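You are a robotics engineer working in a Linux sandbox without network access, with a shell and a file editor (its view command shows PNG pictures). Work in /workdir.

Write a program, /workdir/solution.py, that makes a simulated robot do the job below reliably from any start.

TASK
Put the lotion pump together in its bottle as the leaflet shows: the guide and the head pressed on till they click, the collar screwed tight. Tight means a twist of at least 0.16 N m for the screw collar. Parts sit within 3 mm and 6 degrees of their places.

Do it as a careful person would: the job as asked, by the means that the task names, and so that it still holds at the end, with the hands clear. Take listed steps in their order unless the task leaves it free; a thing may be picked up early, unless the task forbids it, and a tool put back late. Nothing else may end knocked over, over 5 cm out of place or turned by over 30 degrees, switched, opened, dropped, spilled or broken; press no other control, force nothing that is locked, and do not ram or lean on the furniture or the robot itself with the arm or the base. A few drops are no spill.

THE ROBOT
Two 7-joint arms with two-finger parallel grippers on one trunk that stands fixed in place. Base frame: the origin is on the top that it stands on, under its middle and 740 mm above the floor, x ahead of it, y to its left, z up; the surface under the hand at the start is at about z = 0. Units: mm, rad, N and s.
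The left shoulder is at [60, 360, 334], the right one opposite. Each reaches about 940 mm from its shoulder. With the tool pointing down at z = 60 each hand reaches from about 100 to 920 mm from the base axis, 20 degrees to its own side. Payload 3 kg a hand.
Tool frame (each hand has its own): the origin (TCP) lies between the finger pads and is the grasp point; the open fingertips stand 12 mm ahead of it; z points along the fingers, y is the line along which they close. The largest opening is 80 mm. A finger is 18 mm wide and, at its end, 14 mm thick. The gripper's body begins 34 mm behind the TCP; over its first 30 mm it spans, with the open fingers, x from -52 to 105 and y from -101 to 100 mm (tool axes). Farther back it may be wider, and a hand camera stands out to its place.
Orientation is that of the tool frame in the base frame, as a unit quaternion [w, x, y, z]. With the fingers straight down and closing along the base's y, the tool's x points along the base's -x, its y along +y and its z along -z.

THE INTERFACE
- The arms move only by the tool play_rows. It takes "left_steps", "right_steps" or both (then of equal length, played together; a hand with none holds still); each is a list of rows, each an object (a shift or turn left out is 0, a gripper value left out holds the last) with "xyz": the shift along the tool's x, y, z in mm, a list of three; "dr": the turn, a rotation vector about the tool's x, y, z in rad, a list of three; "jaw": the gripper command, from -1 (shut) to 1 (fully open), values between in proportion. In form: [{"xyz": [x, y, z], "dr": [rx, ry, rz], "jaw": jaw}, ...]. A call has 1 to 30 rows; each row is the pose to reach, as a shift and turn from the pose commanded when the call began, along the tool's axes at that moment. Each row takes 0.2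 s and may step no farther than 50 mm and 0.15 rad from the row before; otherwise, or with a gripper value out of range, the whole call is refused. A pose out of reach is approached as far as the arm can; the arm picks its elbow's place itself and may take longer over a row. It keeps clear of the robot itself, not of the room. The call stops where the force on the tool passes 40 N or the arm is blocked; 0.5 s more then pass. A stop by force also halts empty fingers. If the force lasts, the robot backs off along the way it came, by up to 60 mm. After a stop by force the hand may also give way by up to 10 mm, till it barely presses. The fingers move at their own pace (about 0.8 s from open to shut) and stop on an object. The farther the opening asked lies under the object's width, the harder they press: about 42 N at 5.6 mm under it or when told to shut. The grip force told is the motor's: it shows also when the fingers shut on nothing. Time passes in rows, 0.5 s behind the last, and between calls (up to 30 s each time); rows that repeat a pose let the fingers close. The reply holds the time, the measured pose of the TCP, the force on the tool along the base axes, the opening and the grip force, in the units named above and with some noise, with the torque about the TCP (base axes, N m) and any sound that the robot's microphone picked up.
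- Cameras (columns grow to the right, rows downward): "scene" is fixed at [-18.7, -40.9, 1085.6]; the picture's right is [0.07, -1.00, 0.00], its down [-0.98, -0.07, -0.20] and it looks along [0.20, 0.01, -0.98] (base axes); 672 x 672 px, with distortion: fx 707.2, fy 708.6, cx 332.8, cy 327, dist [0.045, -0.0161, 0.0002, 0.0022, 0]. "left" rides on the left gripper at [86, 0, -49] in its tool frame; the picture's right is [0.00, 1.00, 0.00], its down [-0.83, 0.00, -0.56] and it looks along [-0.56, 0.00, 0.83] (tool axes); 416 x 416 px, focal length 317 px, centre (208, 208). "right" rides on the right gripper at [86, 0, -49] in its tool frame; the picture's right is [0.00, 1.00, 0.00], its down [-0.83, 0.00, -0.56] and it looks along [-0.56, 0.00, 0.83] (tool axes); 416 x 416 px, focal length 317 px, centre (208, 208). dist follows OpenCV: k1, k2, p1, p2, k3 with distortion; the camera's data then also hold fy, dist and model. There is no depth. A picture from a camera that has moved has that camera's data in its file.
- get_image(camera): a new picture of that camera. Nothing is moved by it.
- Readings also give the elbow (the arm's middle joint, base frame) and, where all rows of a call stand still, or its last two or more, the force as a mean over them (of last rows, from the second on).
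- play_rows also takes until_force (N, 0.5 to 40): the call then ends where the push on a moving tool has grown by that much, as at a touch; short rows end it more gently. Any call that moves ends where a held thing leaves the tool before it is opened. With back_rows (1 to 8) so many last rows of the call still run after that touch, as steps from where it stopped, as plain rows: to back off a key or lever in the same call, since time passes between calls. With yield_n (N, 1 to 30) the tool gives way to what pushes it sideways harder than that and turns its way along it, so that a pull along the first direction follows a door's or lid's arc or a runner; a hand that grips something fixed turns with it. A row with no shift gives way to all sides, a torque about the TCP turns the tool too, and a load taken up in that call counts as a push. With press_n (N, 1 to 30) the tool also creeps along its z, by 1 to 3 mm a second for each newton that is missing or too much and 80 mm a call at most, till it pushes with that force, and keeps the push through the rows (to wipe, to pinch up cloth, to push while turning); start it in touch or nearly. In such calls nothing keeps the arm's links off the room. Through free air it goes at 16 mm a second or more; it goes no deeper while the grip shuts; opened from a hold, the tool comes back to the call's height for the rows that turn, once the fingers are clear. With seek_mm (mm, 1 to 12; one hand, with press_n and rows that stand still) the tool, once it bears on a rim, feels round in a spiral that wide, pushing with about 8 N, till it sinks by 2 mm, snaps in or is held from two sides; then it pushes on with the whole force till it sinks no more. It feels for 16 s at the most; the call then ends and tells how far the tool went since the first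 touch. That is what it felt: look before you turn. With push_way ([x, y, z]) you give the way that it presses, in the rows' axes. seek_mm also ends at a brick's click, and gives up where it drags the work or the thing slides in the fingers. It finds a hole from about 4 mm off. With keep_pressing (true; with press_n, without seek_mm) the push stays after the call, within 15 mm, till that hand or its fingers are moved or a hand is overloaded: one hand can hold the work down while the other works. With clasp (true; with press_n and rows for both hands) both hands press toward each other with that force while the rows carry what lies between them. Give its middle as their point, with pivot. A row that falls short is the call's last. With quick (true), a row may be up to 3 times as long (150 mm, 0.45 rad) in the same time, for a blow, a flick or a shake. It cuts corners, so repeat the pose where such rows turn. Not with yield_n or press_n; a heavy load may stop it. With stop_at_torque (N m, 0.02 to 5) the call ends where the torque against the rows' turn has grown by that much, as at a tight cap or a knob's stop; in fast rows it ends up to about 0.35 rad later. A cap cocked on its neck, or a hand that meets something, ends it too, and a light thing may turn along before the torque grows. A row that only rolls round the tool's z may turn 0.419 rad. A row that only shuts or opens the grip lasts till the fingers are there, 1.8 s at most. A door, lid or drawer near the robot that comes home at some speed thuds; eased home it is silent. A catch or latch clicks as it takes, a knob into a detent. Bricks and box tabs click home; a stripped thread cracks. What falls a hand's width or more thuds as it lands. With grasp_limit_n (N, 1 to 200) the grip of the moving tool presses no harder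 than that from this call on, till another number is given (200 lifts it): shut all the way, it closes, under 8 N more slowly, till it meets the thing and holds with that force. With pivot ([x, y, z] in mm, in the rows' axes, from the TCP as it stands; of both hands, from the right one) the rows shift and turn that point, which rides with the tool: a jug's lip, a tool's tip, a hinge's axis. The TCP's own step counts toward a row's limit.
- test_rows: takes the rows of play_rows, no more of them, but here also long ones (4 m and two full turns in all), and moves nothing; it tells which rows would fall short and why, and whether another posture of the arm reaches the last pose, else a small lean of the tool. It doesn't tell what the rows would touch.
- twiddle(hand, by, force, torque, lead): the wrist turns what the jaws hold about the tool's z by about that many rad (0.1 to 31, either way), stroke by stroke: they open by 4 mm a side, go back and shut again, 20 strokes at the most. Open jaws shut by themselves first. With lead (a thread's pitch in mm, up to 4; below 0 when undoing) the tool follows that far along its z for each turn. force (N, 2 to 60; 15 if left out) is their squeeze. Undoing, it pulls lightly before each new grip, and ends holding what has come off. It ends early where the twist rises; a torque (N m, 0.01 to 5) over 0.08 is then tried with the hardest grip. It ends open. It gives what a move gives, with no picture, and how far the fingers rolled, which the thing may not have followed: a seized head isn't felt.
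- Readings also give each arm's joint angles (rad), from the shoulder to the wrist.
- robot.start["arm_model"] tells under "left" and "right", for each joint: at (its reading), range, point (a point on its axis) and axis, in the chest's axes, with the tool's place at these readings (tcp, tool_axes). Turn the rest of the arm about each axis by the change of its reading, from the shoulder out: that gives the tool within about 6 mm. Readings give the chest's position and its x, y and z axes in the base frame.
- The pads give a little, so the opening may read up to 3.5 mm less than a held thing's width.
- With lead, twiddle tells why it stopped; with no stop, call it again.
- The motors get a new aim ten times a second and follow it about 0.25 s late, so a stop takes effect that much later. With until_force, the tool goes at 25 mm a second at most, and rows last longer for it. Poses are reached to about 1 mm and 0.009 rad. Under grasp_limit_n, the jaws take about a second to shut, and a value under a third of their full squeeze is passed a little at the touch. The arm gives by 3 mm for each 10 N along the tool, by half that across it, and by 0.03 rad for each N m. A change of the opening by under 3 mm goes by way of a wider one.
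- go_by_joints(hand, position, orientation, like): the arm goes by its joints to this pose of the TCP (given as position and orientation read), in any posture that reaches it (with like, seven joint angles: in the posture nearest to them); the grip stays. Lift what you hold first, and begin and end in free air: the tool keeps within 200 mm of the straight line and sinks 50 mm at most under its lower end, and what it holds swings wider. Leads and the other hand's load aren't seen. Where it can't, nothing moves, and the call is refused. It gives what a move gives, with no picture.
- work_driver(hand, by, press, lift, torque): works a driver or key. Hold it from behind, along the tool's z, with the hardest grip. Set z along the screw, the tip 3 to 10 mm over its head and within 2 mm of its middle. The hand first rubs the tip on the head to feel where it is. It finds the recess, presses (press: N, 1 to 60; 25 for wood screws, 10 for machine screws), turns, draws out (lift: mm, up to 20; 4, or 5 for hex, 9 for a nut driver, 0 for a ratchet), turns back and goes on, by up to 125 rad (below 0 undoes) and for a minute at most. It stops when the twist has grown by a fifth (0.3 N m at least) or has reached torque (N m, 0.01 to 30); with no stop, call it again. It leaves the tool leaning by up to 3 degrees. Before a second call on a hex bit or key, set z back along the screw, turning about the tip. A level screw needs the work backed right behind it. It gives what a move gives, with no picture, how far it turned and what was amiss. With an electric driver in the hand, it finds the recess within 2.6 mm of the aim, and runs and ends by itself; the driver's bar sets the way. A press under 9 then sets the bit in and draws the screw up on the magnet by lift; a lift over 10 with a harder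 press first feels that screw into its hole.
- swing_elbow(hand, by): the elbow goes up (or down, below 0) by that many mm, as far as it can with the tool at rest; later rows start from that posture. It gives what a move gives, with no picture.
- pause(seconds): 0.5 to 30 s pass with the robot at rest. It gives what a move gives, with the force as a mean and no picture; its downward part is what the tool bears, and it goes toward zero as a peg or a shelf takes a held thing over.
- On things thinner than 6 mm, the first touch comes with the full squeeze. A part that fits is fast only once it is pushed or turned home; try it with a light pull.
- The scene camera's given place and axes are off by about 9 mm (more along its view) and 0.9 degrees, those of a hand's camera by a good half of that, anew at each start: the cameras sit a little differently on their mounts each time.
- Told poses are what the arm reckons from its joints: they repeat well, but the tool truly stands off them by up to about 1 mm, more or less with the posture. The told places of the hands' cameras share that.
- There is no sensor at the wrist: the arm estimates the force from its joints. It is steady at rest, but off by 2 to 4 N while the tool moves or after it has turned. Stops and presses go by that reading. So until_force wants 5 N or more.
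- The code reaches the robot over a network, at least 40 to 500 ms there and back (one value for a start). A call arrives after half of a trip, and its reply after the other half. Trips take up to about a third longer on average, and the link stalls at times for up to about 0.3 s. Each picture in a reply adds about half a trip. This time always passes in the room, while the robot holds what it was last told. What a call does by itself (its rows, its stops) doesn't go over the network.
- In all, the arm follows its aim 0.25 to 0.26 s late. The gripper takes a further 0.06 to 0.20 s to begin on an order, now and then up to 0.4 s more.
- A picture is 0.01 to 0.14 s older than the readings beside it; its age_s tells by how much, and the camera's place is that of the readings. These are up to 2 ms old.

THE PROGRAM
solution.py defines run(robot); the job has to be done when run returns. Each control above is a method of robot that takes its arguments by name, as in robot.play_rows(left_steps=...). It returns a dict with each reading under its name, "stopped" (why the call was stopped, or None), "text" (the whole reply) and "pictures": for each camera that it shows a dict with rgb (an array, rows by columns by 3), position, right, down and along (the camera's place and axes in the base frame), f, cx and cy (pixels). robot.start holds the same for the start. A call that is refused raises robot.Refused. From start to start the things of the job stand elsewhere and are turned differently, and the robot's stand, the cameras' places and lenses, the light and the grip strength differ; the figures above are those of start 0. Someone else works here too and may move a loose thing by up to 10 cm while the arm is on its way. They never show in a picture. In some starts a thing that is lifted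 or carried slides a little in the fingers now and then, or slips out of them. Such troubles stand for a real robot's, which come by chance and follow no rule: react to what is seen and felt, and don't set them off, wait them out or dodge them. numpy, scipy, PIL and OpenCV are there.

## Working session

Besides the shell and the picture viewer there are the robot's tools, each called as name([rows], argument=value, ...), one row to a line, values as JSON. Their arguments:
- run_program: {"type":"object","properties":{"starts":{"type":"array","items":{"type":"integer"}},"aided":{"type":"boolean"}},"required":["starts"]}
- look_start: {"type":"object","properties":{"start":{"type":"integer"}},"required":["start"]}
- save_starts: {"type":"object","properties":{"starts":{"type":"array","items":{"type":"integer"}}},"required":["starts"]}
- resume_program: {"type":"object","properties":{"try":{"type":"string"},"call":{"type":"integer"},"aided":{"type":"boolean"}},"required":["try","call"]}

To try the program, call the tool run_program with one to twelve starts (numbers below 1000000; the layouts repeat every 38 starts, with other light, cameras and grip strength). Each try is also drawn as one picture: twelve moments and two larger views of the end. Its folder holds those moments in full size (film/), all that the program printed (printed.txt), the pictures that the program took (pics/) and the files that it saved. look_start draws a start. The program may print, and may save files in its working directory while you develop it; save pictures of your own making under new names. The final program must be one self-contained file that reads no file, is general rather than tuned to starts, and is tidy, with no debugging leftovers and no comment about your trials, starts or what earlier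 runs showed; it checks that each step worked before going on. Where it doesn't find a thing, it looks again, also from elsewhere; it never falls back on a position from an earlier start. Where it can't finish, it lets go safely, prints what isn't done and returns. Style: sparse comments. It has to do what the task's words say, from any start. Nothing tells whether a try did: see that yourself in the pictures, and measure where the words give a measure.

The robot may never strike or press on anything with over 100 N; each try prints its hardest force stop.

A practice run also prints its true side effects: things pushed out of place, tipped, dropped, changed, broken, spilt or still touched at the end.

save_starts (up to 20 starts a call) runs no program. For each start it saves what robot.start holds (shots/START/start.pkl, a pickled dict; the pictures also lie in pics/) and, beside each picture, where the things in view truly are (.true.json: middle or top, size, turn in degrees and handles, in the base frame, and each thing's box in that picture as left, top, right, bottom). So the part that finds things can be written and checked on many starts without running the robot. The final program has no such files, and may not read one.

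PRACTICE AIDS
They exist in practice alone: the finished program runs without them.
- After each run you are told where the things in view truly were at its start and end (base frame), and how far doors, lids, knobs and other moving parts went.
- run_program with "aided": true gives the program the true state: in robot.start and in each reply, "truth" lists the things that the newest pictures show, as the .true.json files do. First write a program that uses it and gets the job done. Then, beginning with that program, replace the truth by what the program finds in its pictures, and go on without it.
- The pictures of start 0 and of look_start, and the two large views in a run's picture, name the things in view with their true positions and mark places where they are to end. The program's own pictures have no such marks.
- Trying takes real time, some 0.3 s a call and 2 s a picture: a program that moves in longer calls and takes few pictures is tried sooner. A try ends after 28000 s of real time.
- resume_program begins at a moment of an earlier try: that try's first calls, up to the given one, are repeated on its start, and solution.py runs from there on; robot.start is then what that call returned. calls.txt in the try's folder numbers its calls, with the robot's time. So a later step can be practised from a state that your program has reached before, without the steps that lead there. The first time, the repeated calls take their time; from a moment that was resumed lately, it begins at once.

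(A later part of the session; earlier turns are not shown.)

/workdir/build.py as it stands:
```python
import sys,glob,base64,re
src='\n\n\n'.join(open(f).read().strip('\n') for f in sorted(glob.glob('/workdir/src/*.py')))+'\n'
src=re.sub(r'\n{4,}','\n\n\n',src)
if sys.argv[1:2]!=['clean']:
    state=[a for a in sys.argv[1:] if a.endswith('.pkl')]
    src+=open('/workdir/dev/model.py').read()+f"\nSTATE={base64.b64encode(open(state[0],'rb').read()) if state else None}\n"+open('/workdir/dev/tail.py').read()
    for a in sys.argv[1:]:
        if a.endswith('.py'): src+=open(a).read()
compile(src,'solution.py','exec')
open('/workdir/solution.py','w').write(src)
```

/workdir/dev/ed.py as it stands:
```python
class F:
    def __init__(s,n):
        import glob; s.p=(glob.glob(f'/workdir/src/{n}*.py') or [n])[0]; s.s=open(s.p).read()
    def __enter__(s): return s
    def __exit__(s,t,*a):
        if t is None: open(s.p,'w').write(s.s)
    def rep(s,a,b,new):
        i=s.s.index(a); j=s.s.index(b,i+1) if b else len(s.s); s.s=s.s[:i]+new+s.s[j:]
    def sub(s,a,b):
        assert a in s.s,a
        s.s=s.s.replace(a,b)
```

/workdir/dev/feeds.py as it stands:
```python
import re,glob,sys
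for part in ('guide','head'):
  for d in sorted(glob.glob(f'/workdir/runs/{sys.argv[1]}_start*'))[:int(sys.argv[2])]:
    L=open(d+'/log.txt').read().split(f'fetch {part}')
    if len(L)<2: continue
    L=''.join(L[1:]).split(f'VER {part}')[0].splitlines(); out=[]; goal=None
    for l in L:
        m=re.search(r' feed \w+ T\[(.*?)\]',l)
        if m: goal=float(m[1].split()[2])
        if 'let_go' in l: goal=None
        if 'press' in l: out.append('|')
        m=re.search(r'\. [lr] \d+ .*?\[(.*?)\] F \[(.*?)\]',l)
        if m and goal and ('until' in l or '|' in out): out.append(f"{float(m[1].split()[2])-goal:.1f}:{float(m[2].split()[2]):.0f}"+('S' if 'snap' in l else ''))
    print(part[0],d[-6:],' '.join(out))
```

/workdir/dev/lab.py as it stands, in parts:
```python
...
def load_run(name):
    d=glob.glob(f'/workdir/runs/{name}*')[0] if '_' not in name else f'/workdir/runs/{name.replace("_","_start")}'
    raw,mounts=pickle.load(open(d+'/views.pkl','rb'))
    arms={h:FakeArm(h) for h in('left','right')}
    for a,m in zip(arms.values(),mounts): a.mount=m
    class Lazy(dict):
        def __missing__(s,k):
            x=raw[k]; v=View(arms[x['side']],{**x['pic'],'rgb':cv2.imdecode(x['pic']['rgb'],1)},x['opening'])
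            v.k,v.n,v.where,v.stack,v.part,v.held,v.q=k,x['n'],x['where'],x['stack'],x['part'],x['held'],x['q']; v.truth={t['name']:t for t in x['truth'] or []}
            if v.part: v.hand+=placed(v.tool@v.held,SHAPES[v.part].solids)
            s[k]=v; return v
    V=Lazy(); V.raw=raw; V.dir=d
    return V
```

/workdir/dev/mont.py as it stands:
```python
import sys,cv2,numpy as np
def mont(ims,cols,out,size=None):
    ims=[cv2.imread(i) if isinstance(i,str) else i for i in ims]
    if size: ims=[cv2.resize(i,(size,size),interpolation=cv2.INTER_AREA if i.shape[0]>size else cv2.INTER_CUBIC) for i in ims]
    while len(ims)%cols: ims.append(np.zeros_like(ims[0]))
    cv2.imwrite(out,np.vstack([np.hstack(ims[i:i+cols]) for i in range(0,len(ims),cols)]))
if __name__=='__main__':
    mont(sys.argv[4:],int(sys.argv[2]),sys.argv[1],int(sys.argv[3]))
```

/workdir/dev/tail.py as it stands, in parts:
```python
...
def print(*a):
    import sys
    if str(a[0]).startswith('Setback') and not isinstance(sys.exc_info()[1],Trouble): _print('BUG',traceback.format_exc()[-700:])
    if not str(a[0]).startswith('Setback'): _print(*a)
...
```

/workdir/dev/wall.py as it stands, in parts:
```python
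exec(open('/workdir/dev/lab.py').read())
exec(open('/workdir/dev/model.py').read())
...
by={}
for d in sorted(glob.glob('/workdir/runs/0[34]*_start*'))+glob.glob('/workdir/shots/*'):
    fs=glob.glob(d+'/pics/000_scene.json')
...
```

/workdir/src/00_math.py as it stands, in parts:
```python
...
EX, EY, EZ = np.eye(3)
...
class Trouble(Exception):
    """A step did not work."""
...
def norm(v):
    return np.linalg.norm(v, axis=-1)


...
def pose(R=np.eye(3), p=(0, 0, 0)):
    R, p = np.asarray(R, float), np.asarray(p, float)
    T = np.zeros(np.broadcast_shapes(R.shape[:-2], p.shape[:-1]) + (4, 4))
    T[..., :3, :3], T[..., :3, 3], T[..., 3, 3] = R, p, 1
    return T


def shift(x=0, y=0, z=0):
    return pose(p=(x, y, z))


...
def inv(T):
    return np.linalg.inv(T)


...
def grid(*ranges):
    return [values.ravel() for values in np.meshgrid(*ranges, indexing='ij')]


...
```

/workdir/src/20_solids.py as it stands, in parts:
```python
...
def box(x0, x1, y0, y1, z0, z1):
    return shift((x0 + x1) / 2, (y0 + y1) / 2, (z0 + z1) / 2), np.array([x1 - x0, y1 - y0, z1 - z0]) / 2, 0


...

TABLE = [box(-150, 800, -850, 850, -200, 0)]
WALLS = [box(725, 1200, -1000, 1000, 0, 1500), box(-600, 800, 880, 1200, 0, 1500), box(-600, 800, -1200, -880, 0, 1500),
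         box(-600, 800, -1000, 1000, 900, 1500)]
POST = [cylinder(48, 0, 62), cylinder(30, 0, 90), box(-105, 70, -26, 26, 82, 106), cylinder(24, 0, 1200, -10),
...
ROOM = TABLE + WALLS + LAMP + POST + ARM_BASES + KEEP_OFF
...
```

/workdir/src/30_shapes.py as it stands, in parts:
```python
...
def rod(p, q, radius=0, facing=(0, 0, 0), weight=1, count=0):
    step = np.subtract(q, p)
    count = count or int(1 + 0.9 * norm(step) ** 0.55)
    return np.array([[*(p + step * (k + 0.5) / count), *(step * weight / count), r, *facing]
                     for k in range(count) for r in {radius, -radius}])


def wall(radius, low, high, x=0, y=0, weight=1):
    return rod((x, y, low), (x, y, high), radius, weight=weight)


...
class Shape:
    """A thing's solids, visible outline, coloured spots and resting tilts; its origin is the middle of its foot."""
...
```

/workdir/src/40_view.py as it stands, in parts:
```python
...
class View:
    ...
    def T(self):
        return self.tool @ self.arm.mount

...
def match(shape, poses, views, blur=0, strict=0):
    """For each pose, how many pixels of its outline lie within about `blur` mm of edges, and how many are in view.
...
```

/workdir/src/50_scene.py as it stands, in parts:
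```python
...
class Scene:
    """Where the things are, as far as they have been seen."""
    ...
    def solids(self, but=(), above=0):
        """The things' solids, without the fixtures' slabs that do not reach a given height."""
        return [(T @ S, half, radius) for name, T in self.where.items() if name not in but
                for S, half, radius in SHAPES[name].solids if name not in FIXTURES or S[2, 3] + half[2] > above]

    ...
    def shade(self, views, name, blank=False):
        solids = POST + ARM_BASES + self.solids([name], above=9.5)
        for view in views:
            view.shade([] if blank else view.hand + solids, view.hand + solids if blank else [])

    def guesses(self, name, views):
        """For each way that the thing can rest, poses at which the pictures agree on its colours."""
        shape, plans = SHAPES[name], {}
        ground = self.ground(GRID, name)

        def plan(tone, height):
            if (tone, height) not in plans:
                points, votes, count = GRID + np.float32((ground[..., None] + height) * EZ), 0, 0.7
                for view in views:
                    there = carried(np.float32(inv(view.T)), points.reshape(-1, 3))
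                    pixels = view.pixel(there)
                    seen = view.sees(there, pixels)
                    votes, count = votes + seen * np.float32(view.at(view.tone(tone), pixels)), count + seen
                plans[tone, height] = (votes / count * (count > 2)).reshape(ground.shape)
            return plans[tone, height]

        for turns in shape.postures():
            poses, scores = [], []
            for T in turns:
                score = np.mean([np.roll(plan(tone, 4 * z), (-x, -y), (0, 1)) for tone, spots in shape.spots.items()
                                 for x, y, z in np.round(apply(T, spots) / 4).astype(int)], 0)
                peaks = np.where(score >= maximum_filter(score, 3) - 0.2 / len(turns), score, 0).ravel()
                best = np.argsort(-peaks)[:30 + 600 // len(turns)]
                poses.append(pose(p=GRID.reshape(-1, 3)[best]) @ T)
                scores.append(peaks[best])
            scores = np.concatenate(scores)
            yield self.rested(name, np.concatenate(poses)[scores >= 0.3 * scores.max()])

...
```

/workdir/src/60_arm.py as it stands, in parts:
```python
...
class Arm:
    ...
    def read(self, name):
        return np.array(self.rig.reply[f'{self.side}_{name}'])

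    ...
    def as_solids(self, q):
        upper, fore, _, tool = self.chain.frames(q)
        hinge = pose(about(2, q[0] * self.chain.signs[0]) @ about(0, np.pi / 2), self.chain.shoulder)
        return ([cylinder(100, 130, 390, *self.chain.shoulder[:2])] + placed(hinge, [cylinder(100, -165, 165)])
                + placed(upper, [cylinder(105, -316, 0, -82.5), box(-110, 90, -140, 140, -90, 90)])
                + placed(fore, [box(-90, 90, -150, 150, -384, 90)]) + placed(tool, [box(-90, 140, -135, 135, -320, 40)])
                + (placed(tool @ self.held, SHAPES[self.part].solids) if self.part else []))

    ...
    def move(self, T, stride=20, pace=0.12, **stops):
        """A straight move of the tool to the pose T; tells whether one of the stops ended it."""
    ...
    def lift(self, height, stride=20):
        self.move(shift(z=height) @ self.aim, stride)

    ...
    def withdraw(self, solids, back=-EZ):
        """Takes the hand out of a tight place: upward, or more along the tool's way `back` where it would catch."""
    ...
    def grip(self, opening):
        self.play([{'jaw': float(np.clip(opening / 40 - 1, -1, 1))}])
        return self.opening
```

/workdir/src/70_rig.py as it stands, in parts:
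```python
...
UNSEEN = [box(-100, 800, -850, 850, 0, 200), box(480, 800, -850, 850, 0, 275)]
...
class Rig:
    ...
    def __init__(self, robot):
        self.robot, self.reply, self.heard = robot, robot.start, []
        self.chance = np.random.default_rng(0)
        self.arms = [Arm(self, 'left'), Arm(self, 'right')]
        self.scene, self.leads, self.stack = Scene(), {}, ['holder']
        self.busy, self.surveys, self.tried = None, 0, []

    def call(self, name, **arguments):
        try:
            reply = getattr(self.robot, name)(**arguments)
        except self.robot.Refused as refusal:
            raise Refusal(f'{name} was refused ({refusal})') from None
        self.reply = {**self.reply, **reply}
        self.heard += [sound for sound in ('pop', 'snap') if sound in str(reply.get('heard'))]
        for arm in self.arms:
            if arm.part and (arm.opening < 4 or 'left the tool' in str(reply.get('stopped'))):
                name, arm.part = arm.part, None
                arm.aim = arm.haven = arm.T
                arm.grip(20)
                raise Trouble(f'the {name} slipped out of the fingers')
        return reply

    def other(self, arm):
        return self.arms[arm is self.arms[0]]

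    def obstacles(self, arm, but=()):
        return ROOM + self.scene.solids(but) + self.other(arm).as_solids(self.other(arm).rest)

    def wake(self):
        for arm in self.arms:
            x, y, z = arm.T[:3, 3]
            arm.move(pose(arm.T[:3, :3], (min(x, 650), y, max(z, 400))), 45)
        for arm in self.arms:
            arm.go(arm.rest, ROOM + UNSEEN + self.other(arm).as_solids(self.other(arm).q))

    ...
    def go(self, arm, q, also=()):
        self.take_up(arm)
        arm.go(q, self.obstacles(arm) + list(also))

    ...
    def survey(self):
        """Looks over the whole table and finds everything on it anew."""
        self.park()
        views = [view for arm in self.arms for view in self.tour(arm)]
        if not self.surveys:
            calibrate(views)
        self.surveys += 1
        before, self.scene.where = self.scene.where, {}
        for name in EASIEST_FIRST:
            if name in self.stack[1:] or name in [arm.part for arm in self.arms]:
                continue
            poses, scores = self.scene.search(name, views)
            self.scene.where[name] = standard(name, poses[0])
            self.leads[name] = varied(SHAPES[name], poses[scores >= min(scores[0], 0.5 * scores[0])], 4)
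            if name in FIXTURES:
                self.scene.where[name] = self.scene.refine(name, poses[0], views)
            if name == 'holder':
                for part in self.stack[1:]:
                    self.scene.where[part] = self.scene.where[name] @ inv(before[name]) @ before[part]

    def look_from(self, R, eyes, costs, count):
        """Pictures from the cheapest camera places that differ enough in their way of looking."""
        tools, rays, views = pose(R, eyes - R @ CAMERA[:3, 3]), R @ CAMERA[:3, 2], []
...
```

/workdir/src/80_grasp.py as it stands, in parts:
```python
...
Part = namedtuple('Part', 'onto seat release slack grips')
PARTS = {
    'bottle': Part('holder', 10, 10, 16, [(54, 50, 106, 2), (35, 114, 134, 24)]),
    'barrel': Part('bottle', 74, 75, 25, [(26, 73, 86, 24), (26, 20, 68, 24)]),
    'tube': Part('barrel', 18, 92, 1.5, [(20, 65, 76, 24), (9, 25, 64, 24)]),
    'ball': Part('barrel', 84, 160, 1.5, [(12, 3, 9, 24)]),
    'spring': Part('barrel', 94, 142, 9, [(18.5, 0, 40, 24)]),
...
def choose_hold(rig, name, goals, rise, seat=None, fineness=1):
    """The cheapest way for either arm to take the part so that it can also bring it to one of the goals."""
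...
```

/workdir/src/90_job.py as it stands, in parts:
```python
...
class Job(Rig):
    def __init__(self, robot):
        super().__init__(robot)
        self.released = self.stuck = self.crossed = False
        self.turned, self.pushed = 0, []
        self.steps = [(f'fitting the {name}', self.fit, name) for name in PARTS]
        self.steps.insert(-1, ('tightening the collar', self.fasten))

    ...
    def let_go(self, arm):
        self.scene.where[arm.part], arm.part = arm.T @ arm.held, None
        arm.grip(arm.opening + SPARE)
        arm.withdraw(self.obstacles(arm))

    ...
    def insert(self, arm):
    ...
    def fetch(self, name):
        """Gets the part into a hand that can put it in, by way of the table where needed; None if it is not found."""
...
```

View /tmp/a.png

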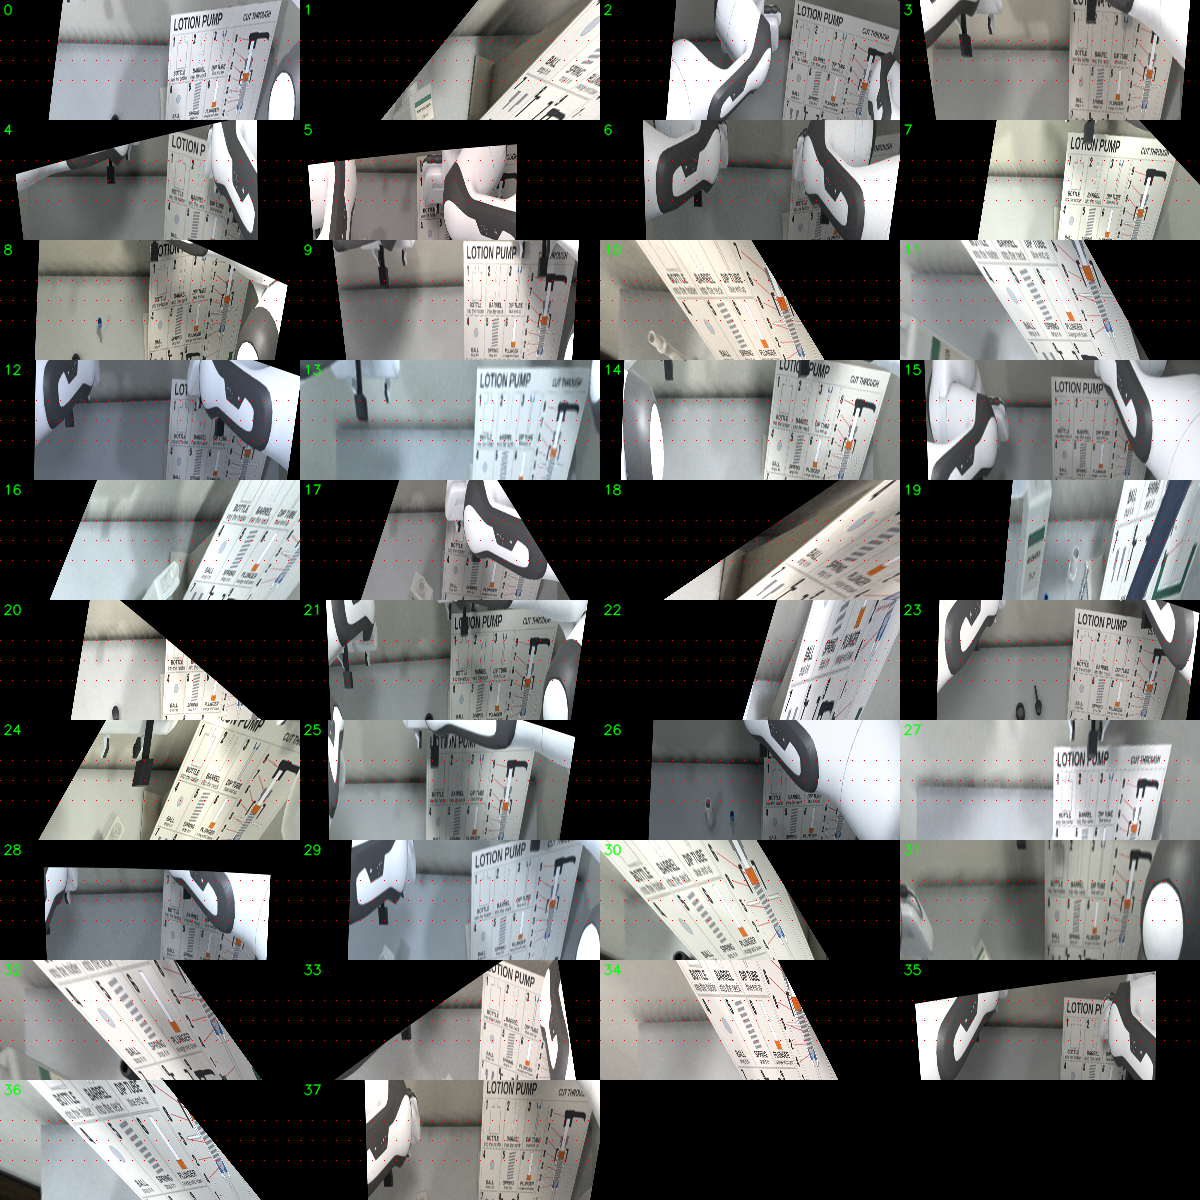

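```bash
cd /workdir && python3 - <<'E'
import sys; sys.path.insert(0,'dev')
from ed import F
with F('50') as f:
    f.sub("""    def guesses(self, name, views):""","""    def far_edge(self, views):
        \"\"\"How far ahead the table ends at the wall.\"\"\"
        self.shade(views, None, blank=True)
        piece = Shape([box(0, 1, -100, 100, -1, 0)], [rod(-100 * EY, 100 * EY)], {})
        x, y = grid(np.arange(600, 800, 2), np.arange(-600, 601, 200))
        found, total = (np.bincount(x, values) for values in match(piece, pose(p=np.c_[x, y, 0 * x]), views, 4))
        return np.argmax(found / (total + 200))

    def guesses(self, name, views):""")
with F('70') as f:
    f.sub("""        self.busy, self.surveys, self.tried = None, 0, []
""","""        self.busy, self.surveys, self.tried = None, 0, []
        self.depth, self.released = 680, False
""")
    f.sub("""                arm.aim = arm.haven = arm.T
                arm.grip(20)
""","""                arm.aim = arm.haven = arm.T
                self.released = norm(arm.T[:2, 3] - self.scene.where['holder'][:2, 3]) < 70
                arm.grip(20)
""")
    f.sub("""        return ROOM + self.scene.solids(but) + self.other(arm).as_solids(self.other(arm).rest)
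""","""        return ROOM + back_wall(self.depth) + self.scene.solids(but) + self.other(arm).as_solids(self.other(arm).rest)
""")
    f.sub("arm.go(arm.rest, ROOM + UNSEEN + self","arm.go(arm.rest, ROOM + back_wall(self.depth) + UNSEEN + self")
    f.sub("""                    self.scene.where[part] = self.scene.where[name] @ inv(before[name]) @ before[part]
""","""                    self.scene.where[part] = self.scene.where[name] @ inv(before[name]) @ before[part]
        if self.surveys == 1:
            self.depth = self.scene.far_edge(views)
""")
with F('20') as f:
    f.sub("""TABLE = [""","""def back_wall(depth):
    return [box(depth - 10, 1200, -1000, 1000, 0, 1500)]


TABLE = [""")
    f.sub("""WALLS = [box(725, 1200, -1000, 1000, 0, 1500), box(-600, 800, 880, 1200, 0, 1500), box(-600, 800, -1200, -880, 0, 1500),
         box(-600, 800, -1000, 1000, 900, 1500)]""","""WALLS = back_wall(750) + [box(-600, 800, 880, 1200, 0, 1500), box(-600, 800, -1200, -880, 0, 1500),
                          box(-600, 800, -1000, 1000, 900, 1500)]""")
with F('90') as f:
    f.sub("self.released = self.stuck = self.crossed = False","self.stuck = self.crossed = False")
E
cat > dev/edge.py <<'E'
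exec(open('/workdir/dev/lab.py').read())
import os,re
seen={}
for d in sorted(glob.glob('/workdir/runs/0[34]*_start*'))[::-1]:
    s=int(d.split('start')[1])
    if not os.path.exists(d+'/views.pkl') or s in seen: continue
    try: V=load_run(os.path.basename(d).replace('start',''))
    except Exception: continue
    if len(V.raw)<18 or V.raw[0]['where']: continue
    n=next(k for k,x in enumerate(V.raw) if x['where'])
    sc=Scene(); sc.where=V.raw[n]['where']
    seen[s]=int(sc.far_edge([V[k] for k in range(n)]))
    m=re.findall(r'\. [lr] \d+ .*?\[(.*?)\]',open(d+'/log.txt').read())[:2]
    print(f"{s%38}:{seen[s]}/b{sc.where['small board'][0,3]:.0f}/x{max(float(v.split()[0]) for v in m):.0f}",end='  ',flush=True)
E
python3 dev/edge.py
```

```text
16:738/b286/x592  14:740/b295/x636  13:742/b296/x649  9:738/b296/x581  6:740/b296/x650  5:738/b307/x533  1:736/b294/x650  29:738/b302/x566  29:742/b302/x459  26:738/b275/x549  37:740/b295/x557  36:738/b287/x646  35:690/b245/x554  34:738/b319/x557  33:742/b296/x554  32:740/b313/x553  28:742/b296/x587  21:738/b277/x485  13:736/b295/x650  24:738/b294/x628  22:690/b253/x585  20:738/b294/x527  18:738/b298/x596  17:742/b297/x569  15:740/b309/x631  11:738/b295/x575  0:738/b295/x650  36:740/b287/x650  1:738/b296/x553  5:738/b307/x484  14:742/b295/x610  9:736/b295/x582  6:738/b295/x528  31:738/b298/x541  30:740/b295/x650  27:688/b245/x580  26:738/b275/x568  25:738/b295/x541  23:740/b295/x610  19:738/b295/x485  16:738/b287/x627  10:688/b238/x579  8:740/b298/x625  7:688/b229/x560  4:688/b245/x546  2:740/b311/x485  3:740/b301/x529  12:742/b295/x566  24:738/b294/x534  21:742/b278/x624  18:740/b299/x553  17:738/b296/x531  11:738/b295/x615  0:740/b296/x600  
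```

```bash
cd /workdir && python3 - <<'E'
import sys; sys.path.insert(0,'dev')
from ed import F
with F('70') as f:
    f.sub("min(x, 650)","min(x, self.depth - 90)")
with F('80') as f:
    f.sub("Part('plunger', 184, 184, 8,","Part('plunger', 184, 184, 9,")
with F('90') as f:
    f.sub("    def pick(self, name, hold):\n","    def seize(self, name, hold):\n")
    f.sub("""        self.stuck = False
        arm.lift(hold.lift, 4)
        arm.withdraw(self.obstacles(arm), hold.way)
""","""        self.stuck = False

    def pick(self, name, hold):
        self.seize(name, hold)
        hold.arm.lift(hold.lift, 4)
        hold.arm.withdraw(self.obstacles(hold.arm), hold.way)
""")
    f.rep("    def press(self, arm):","    def insert","""    def press(self, arm, force=22):
        \"\"\"Pushes down in small steps until the part has snapped on and bears, then eases off; tells whether it clicked.\"\"\"
        free = arm.read('ft_force')[2]
        for _ in range(18):
            if arm.read('ft_force')[2] - free > (9 if 'snap' in self.heard else force):
                break
            arm.lift(-1.3)
        arm.lift(arm.T[2, 3] - arm.aim[2, 3] - 0.7)
        print(f'The {arm.part} clicked.' if 'snap' in self.heard else f'The {arm.part} gave no click.')
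        return 'snap' in self.heard

    def press_head_again(self):
        hold = choose_hold(self, 'head', self.scene.where['head'][None], 0)
        if not hold:
            raise Trouble('neither hand can press the head')
        self.seize('head', hold)
        self.heard.clear()
        self.press(hold.arm, 30)
        self.released = True
        self.let_go(hold.arm)

""")
    f.sub("""            if self.feed(arm, goal, tries):
                if name in ('guide', 'head'):
                    self.press(arm)
                self.released = True
""","""            fed = self.feed(arm, goal, tries)
            # A head that stops short may already cling to the stem, and lifting it would pull the plunger out.
            if name == 'head' or name == 'guide' and fed:
                fed = self.press(arm) or fed or arm.T[2, 3] - goal[2, 3] < PARTS[name].slack - 3
            if fed:
                self.released = True
""")
    f.sub("""        if not self.released and (arm := self.fetch(name)):
""","""        if self.stuck and name == 'head' and name in self.scene.where:
            self.press_head_again()
        elif not self.released and (arm := self.fetch(name)):
""")
E
ls runs/044_start102/*.pkl runs/044_start77/*head.pkl
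cat > dev/x_head1.py <<'E'

PARTS['head']=PARTS['head']._replace(slack=1)
E
cat > dev/x_head2.py <<'E'

_press=Job.press
def press(self,arm,force=22):
    return _press(self,arm,force) if force>22 else False
Job.press=press
E
cat > dev/x_head3.py <<'E'

_feed=Job.feed
def feed(self,arm,goal,tries):
    if tries==5:
        goal=shift(4,2)@goal; arm.move(shift(z=18)@goal)
    return _feed(self,arm,goal,tries)
Job.feed=feed
E
python3 build.py runs/044_start102/*head.pkl dev/x_head1.py
```

```text
runs/044_start102/state_111_tube.pkl
runs/044_start102/state_145_ball.pkl
runs/044_start102/state_177_spring.pkl
runs/044_start102/state_209_plunger.pkl
runs/044_start102/state_240_guide.pkl
runs/044_start102/state_286_collar.pkl
runs/044_start102/state_40_bottle.pkl
runs/044_start102/state_457_head.pkl
runs/044_start102/state_74_barrel.pkl
runs/044_start102/views.pkl
runs/044_start77/state_451_head.pkl
```

resume_program(try="044_start102", call=457, aided=true)

```text
start 102: the program ran to its end; ended at 863 s after 59 calls; force stops 0; side effects: none; picture: runs/052_start102/film.png
truly, at the start (base frame, mm): bottle holder middle [154.0, 33.0, 19.0], turned -84.0 degrees; oblong lotion bottle middle [181.0, 189.0, 76.0], turned 169.0 degrees; pump barrel middle [590.0, 205.0, 43.0], turned -17.0 degrees; dip tube middle [571.0, 96.0, 38.0], turned -34.0 degrees; steel valve ball middle [431.0, 36.0, 6.0], turned 121.0 degrees; pump spring middle [396.0, -49.0, 20.0], turned 72.0 degrees; pump plunger middle [480.0, 205.0, 31.0], turned 142.0 degrees; stem guide middle [143.0, -117.0, 13.0], turned 89.0 degrees; screw collar middle [306.0, 150.0, 18.0], turned -94.0 degrees; pump head middle [275.0, 15.0, 12.0], turned 53.0 degrees; lotion pump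 leaflet middle [550.0, -252.0, 133.0], turned -88.0 degrees; small pump parts board middle [275.0, -185.0, 11.0], turned -84.0 degrees; large pump parts board middle [285.0, 254.0, 20.0], turned -95.0 degrees
truly, at the end (base frame, mm): bottle holder middle [154.0, 33.0, 19.0], turned -84.0 degrees; oblong lotion bottle middle [153.0, 33.0, 77.0], turned -84.0 degrees; pump barrel middle [152.0, 33.0, 117.0], turned -10.0 degrees; stem guide middle [152.0, 33.0, 161.0], turned 69.0 degrees; screw collar middle [153.0, 33.0, 139.0], turned -139.0 degrees; pump head middle [150.0, 53.0, 196.0], turned 95.0 degrees
The head clicked.
The pump is assembled.
  59  862.4 END head 128s real 9 pics 193 MB
```

```bash
cd /workdir && python3 build.py runs/044_start102/*head.pkl dev/x_head2.py
```

```text
(no output)
```

resume_program(try="044_start102", call=457, aided=true)

```text
start 102: the program ran to its end; ended at 901 s after 80 calls; force stops 0; side effects: none; picture: runs/053_start102/film.png
truly, at the start (base frame, mm): bottle holder middle [154.0, 33.0, 19.0], turned -84.0 degrees; oblong lotion bottle middle [181.0, 189.0, 76.0], turned 169.0 degrees; pump barrel middle [590.0, 205.0, 43.0], turned -17.0 degrees; dip tube middle [571.0, 96.0, 38.0], turned -34.0 degrees; steel valve ball middle [431.0, 36.0, 6.0], turned 121.0 degrees; pump spring middle [396.0, -49.0, 20.0], turned 72.0 degrees; pump plunger middle [480.0, 205.0, 31.0], turned 142.0 degrees; stem guide middle [143.0, -117.0, 13.0], turned 89.0 degrees; screw collar middle [306.0, 150.0, 18.0], turned -94.0 degrees; pump head middle [275.0, 15.0, 12.0], turned 53.0 degrees; lotion pump leaflet middle [550.0, -252.0, 133.0], turned -88.0 degrees; small pump parts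 board middle [275.0, -185.0, 11.0], turned -84.0 degrees; large pump parts board middle [285.0, 254.0, 20.0], turned -95.0 degrees
truly, at the end (base frame, mm): bottle holder middle [154.0, 33.0, 19.0], turned -84.0 degrees; oblong lotion bottle middle [153.0, 33.0, 77.0], turned -85.0 degrees; pump barrel middle [153.0, 33.0, 117.0], turned -11.0 degrees; stem guide middle [153.0, 33.0, 161.0], turned 69.0 degrees; screw collar middle [153.0, 33.0, 139.0], turned -140.0 degrees; pump head middle [150.0, 54.0, 196.0], turned 98.0 degrees
  36  830.1   TROUBLE verify the head sits too high
The head clicked.
The pump is assembled.
  80  901.2 END head 137s real 15 pics 194 MB
```

```bash
cd /workdir && python3 build.py runs/044_start102/*head.pkl dev/x_head3.py
```

```text
(no output)
```

resume_program(try="044_start102", call=457, aided=true)

```text
start 102: the program ran to its end; ended at 864 s after 63 calls; force stops 0; side effects: none; picture: runs/054_start102/film.png
truly, at the start (base frame, mm): bottle holder middle [154.0, 33.0, 19.0], turned -84.0 degrees; oblong lotion bottle middle [181.0, 189.0, 76.0], turned 169.0 degrees; pump barrel middle [590.0, 205.0, 43.0], turned -17.0 degrees; dip tube middle [571.0, 96.0, 38.0], turned -34.0 degrees; steel valve ball middle [431.0, 36.0, 6.0], turned 121.0 degrees; pump spring middle [396.0, -49.0, 20.0], turned 72.0 degrees; pump plunger middle [480.0, 205.0, 31.0], turned 142.0 degrees; stem guide middle [143.0, -117.0, 13.0], turned 89.0 degrees; screw collar middle [306.0, 150.0, 18.0], turned -94.0 degrees; pump head middle [275.0, 15.0, 12.0], turned 53.0 degrees; lotion pump leaflet middle [550.0, -252.0, 133.0], turned -88.0 degrees; small pump parts board middle [275.0, -185.0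, 11.0], turned -84.0 degrees; large pump parts board middle [285.0, 254.0, 20.0], turned -95.0 degrees
truly, at the end (base frame, mm): bottle holder middle [154.0, 33.0, 19.0], turned -84.0 degrees; oblong lotion bottle middle [154.0, 33.0, 77.0], turned -84.0 degrees; pump barrel middle [154.0, 34.0, 117.0], turned -10.0 degrees; stem guide middle [154.0, 34.0, 161.0], turned 69.0 degrees; screw collar middle [154.0, 33.0, 139.0], turned -139.0 degrees; pump head middle [152.0, 55.0, 195.0], turned 95.0 degrees
The head clicked.
The pump is assembled.
  63  863.7 END head 125s real 9 pics 194 MB
```

```bash
cd /workdir && for r in 052 053 054; do python3 dev/feeds.py $r 1; grep -h "gauge" runs/${r}_*/log.txt | cut -c1-160; done
```

```text
h art102 6.5:1 4.8:0 5.0:0 4.7:0 4.4:0 | 4.2:3 3.9:5 3.8:8 3.4:10 3.0:13 0.5:10 -0.6:10S -0.7:0 |
  56  855.9   = gauge head [v7,v8] T[152.1  33.9 185.3]tilt0.0 -> [0.51,T[151.1  32.4 184.2]tilt1.9]
h art102 7.1:1 | |
  36  830.1   = gauge head [v7,v8] T[152.1  34.  185.1]tilt0.0 -> [0.55,T[152.2  33.2 191.1]tilt0.9]
  77  893.5   = gauge head [v13,v14] T[152.1  34.  185.1]tilt0.0 -> [0.52,T[152.7  33.4 184.5]tilt1.1]
h art102 11.4:1 11.3:1 11.0:3 11.3:1 7.4:1 | 6.9:3 6.7:4 5.4:6 4.6:8 4.3:9 3.6:11 2.7:14 2.5:14 0.4:12 -1.2:12S -1.1:3 |
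  60  857.0   = gauge head [v7,v8] T[152.2  34.  185.3]tilt0.0 -> [0.48,T[153.3  33.9 183.8]tilt0.6]
```

```bash
cd /workdir && python3 build.py; python3 dev/p.py 046_214 0,0,0,0 125 290 170
```

```text
559 559 28
```

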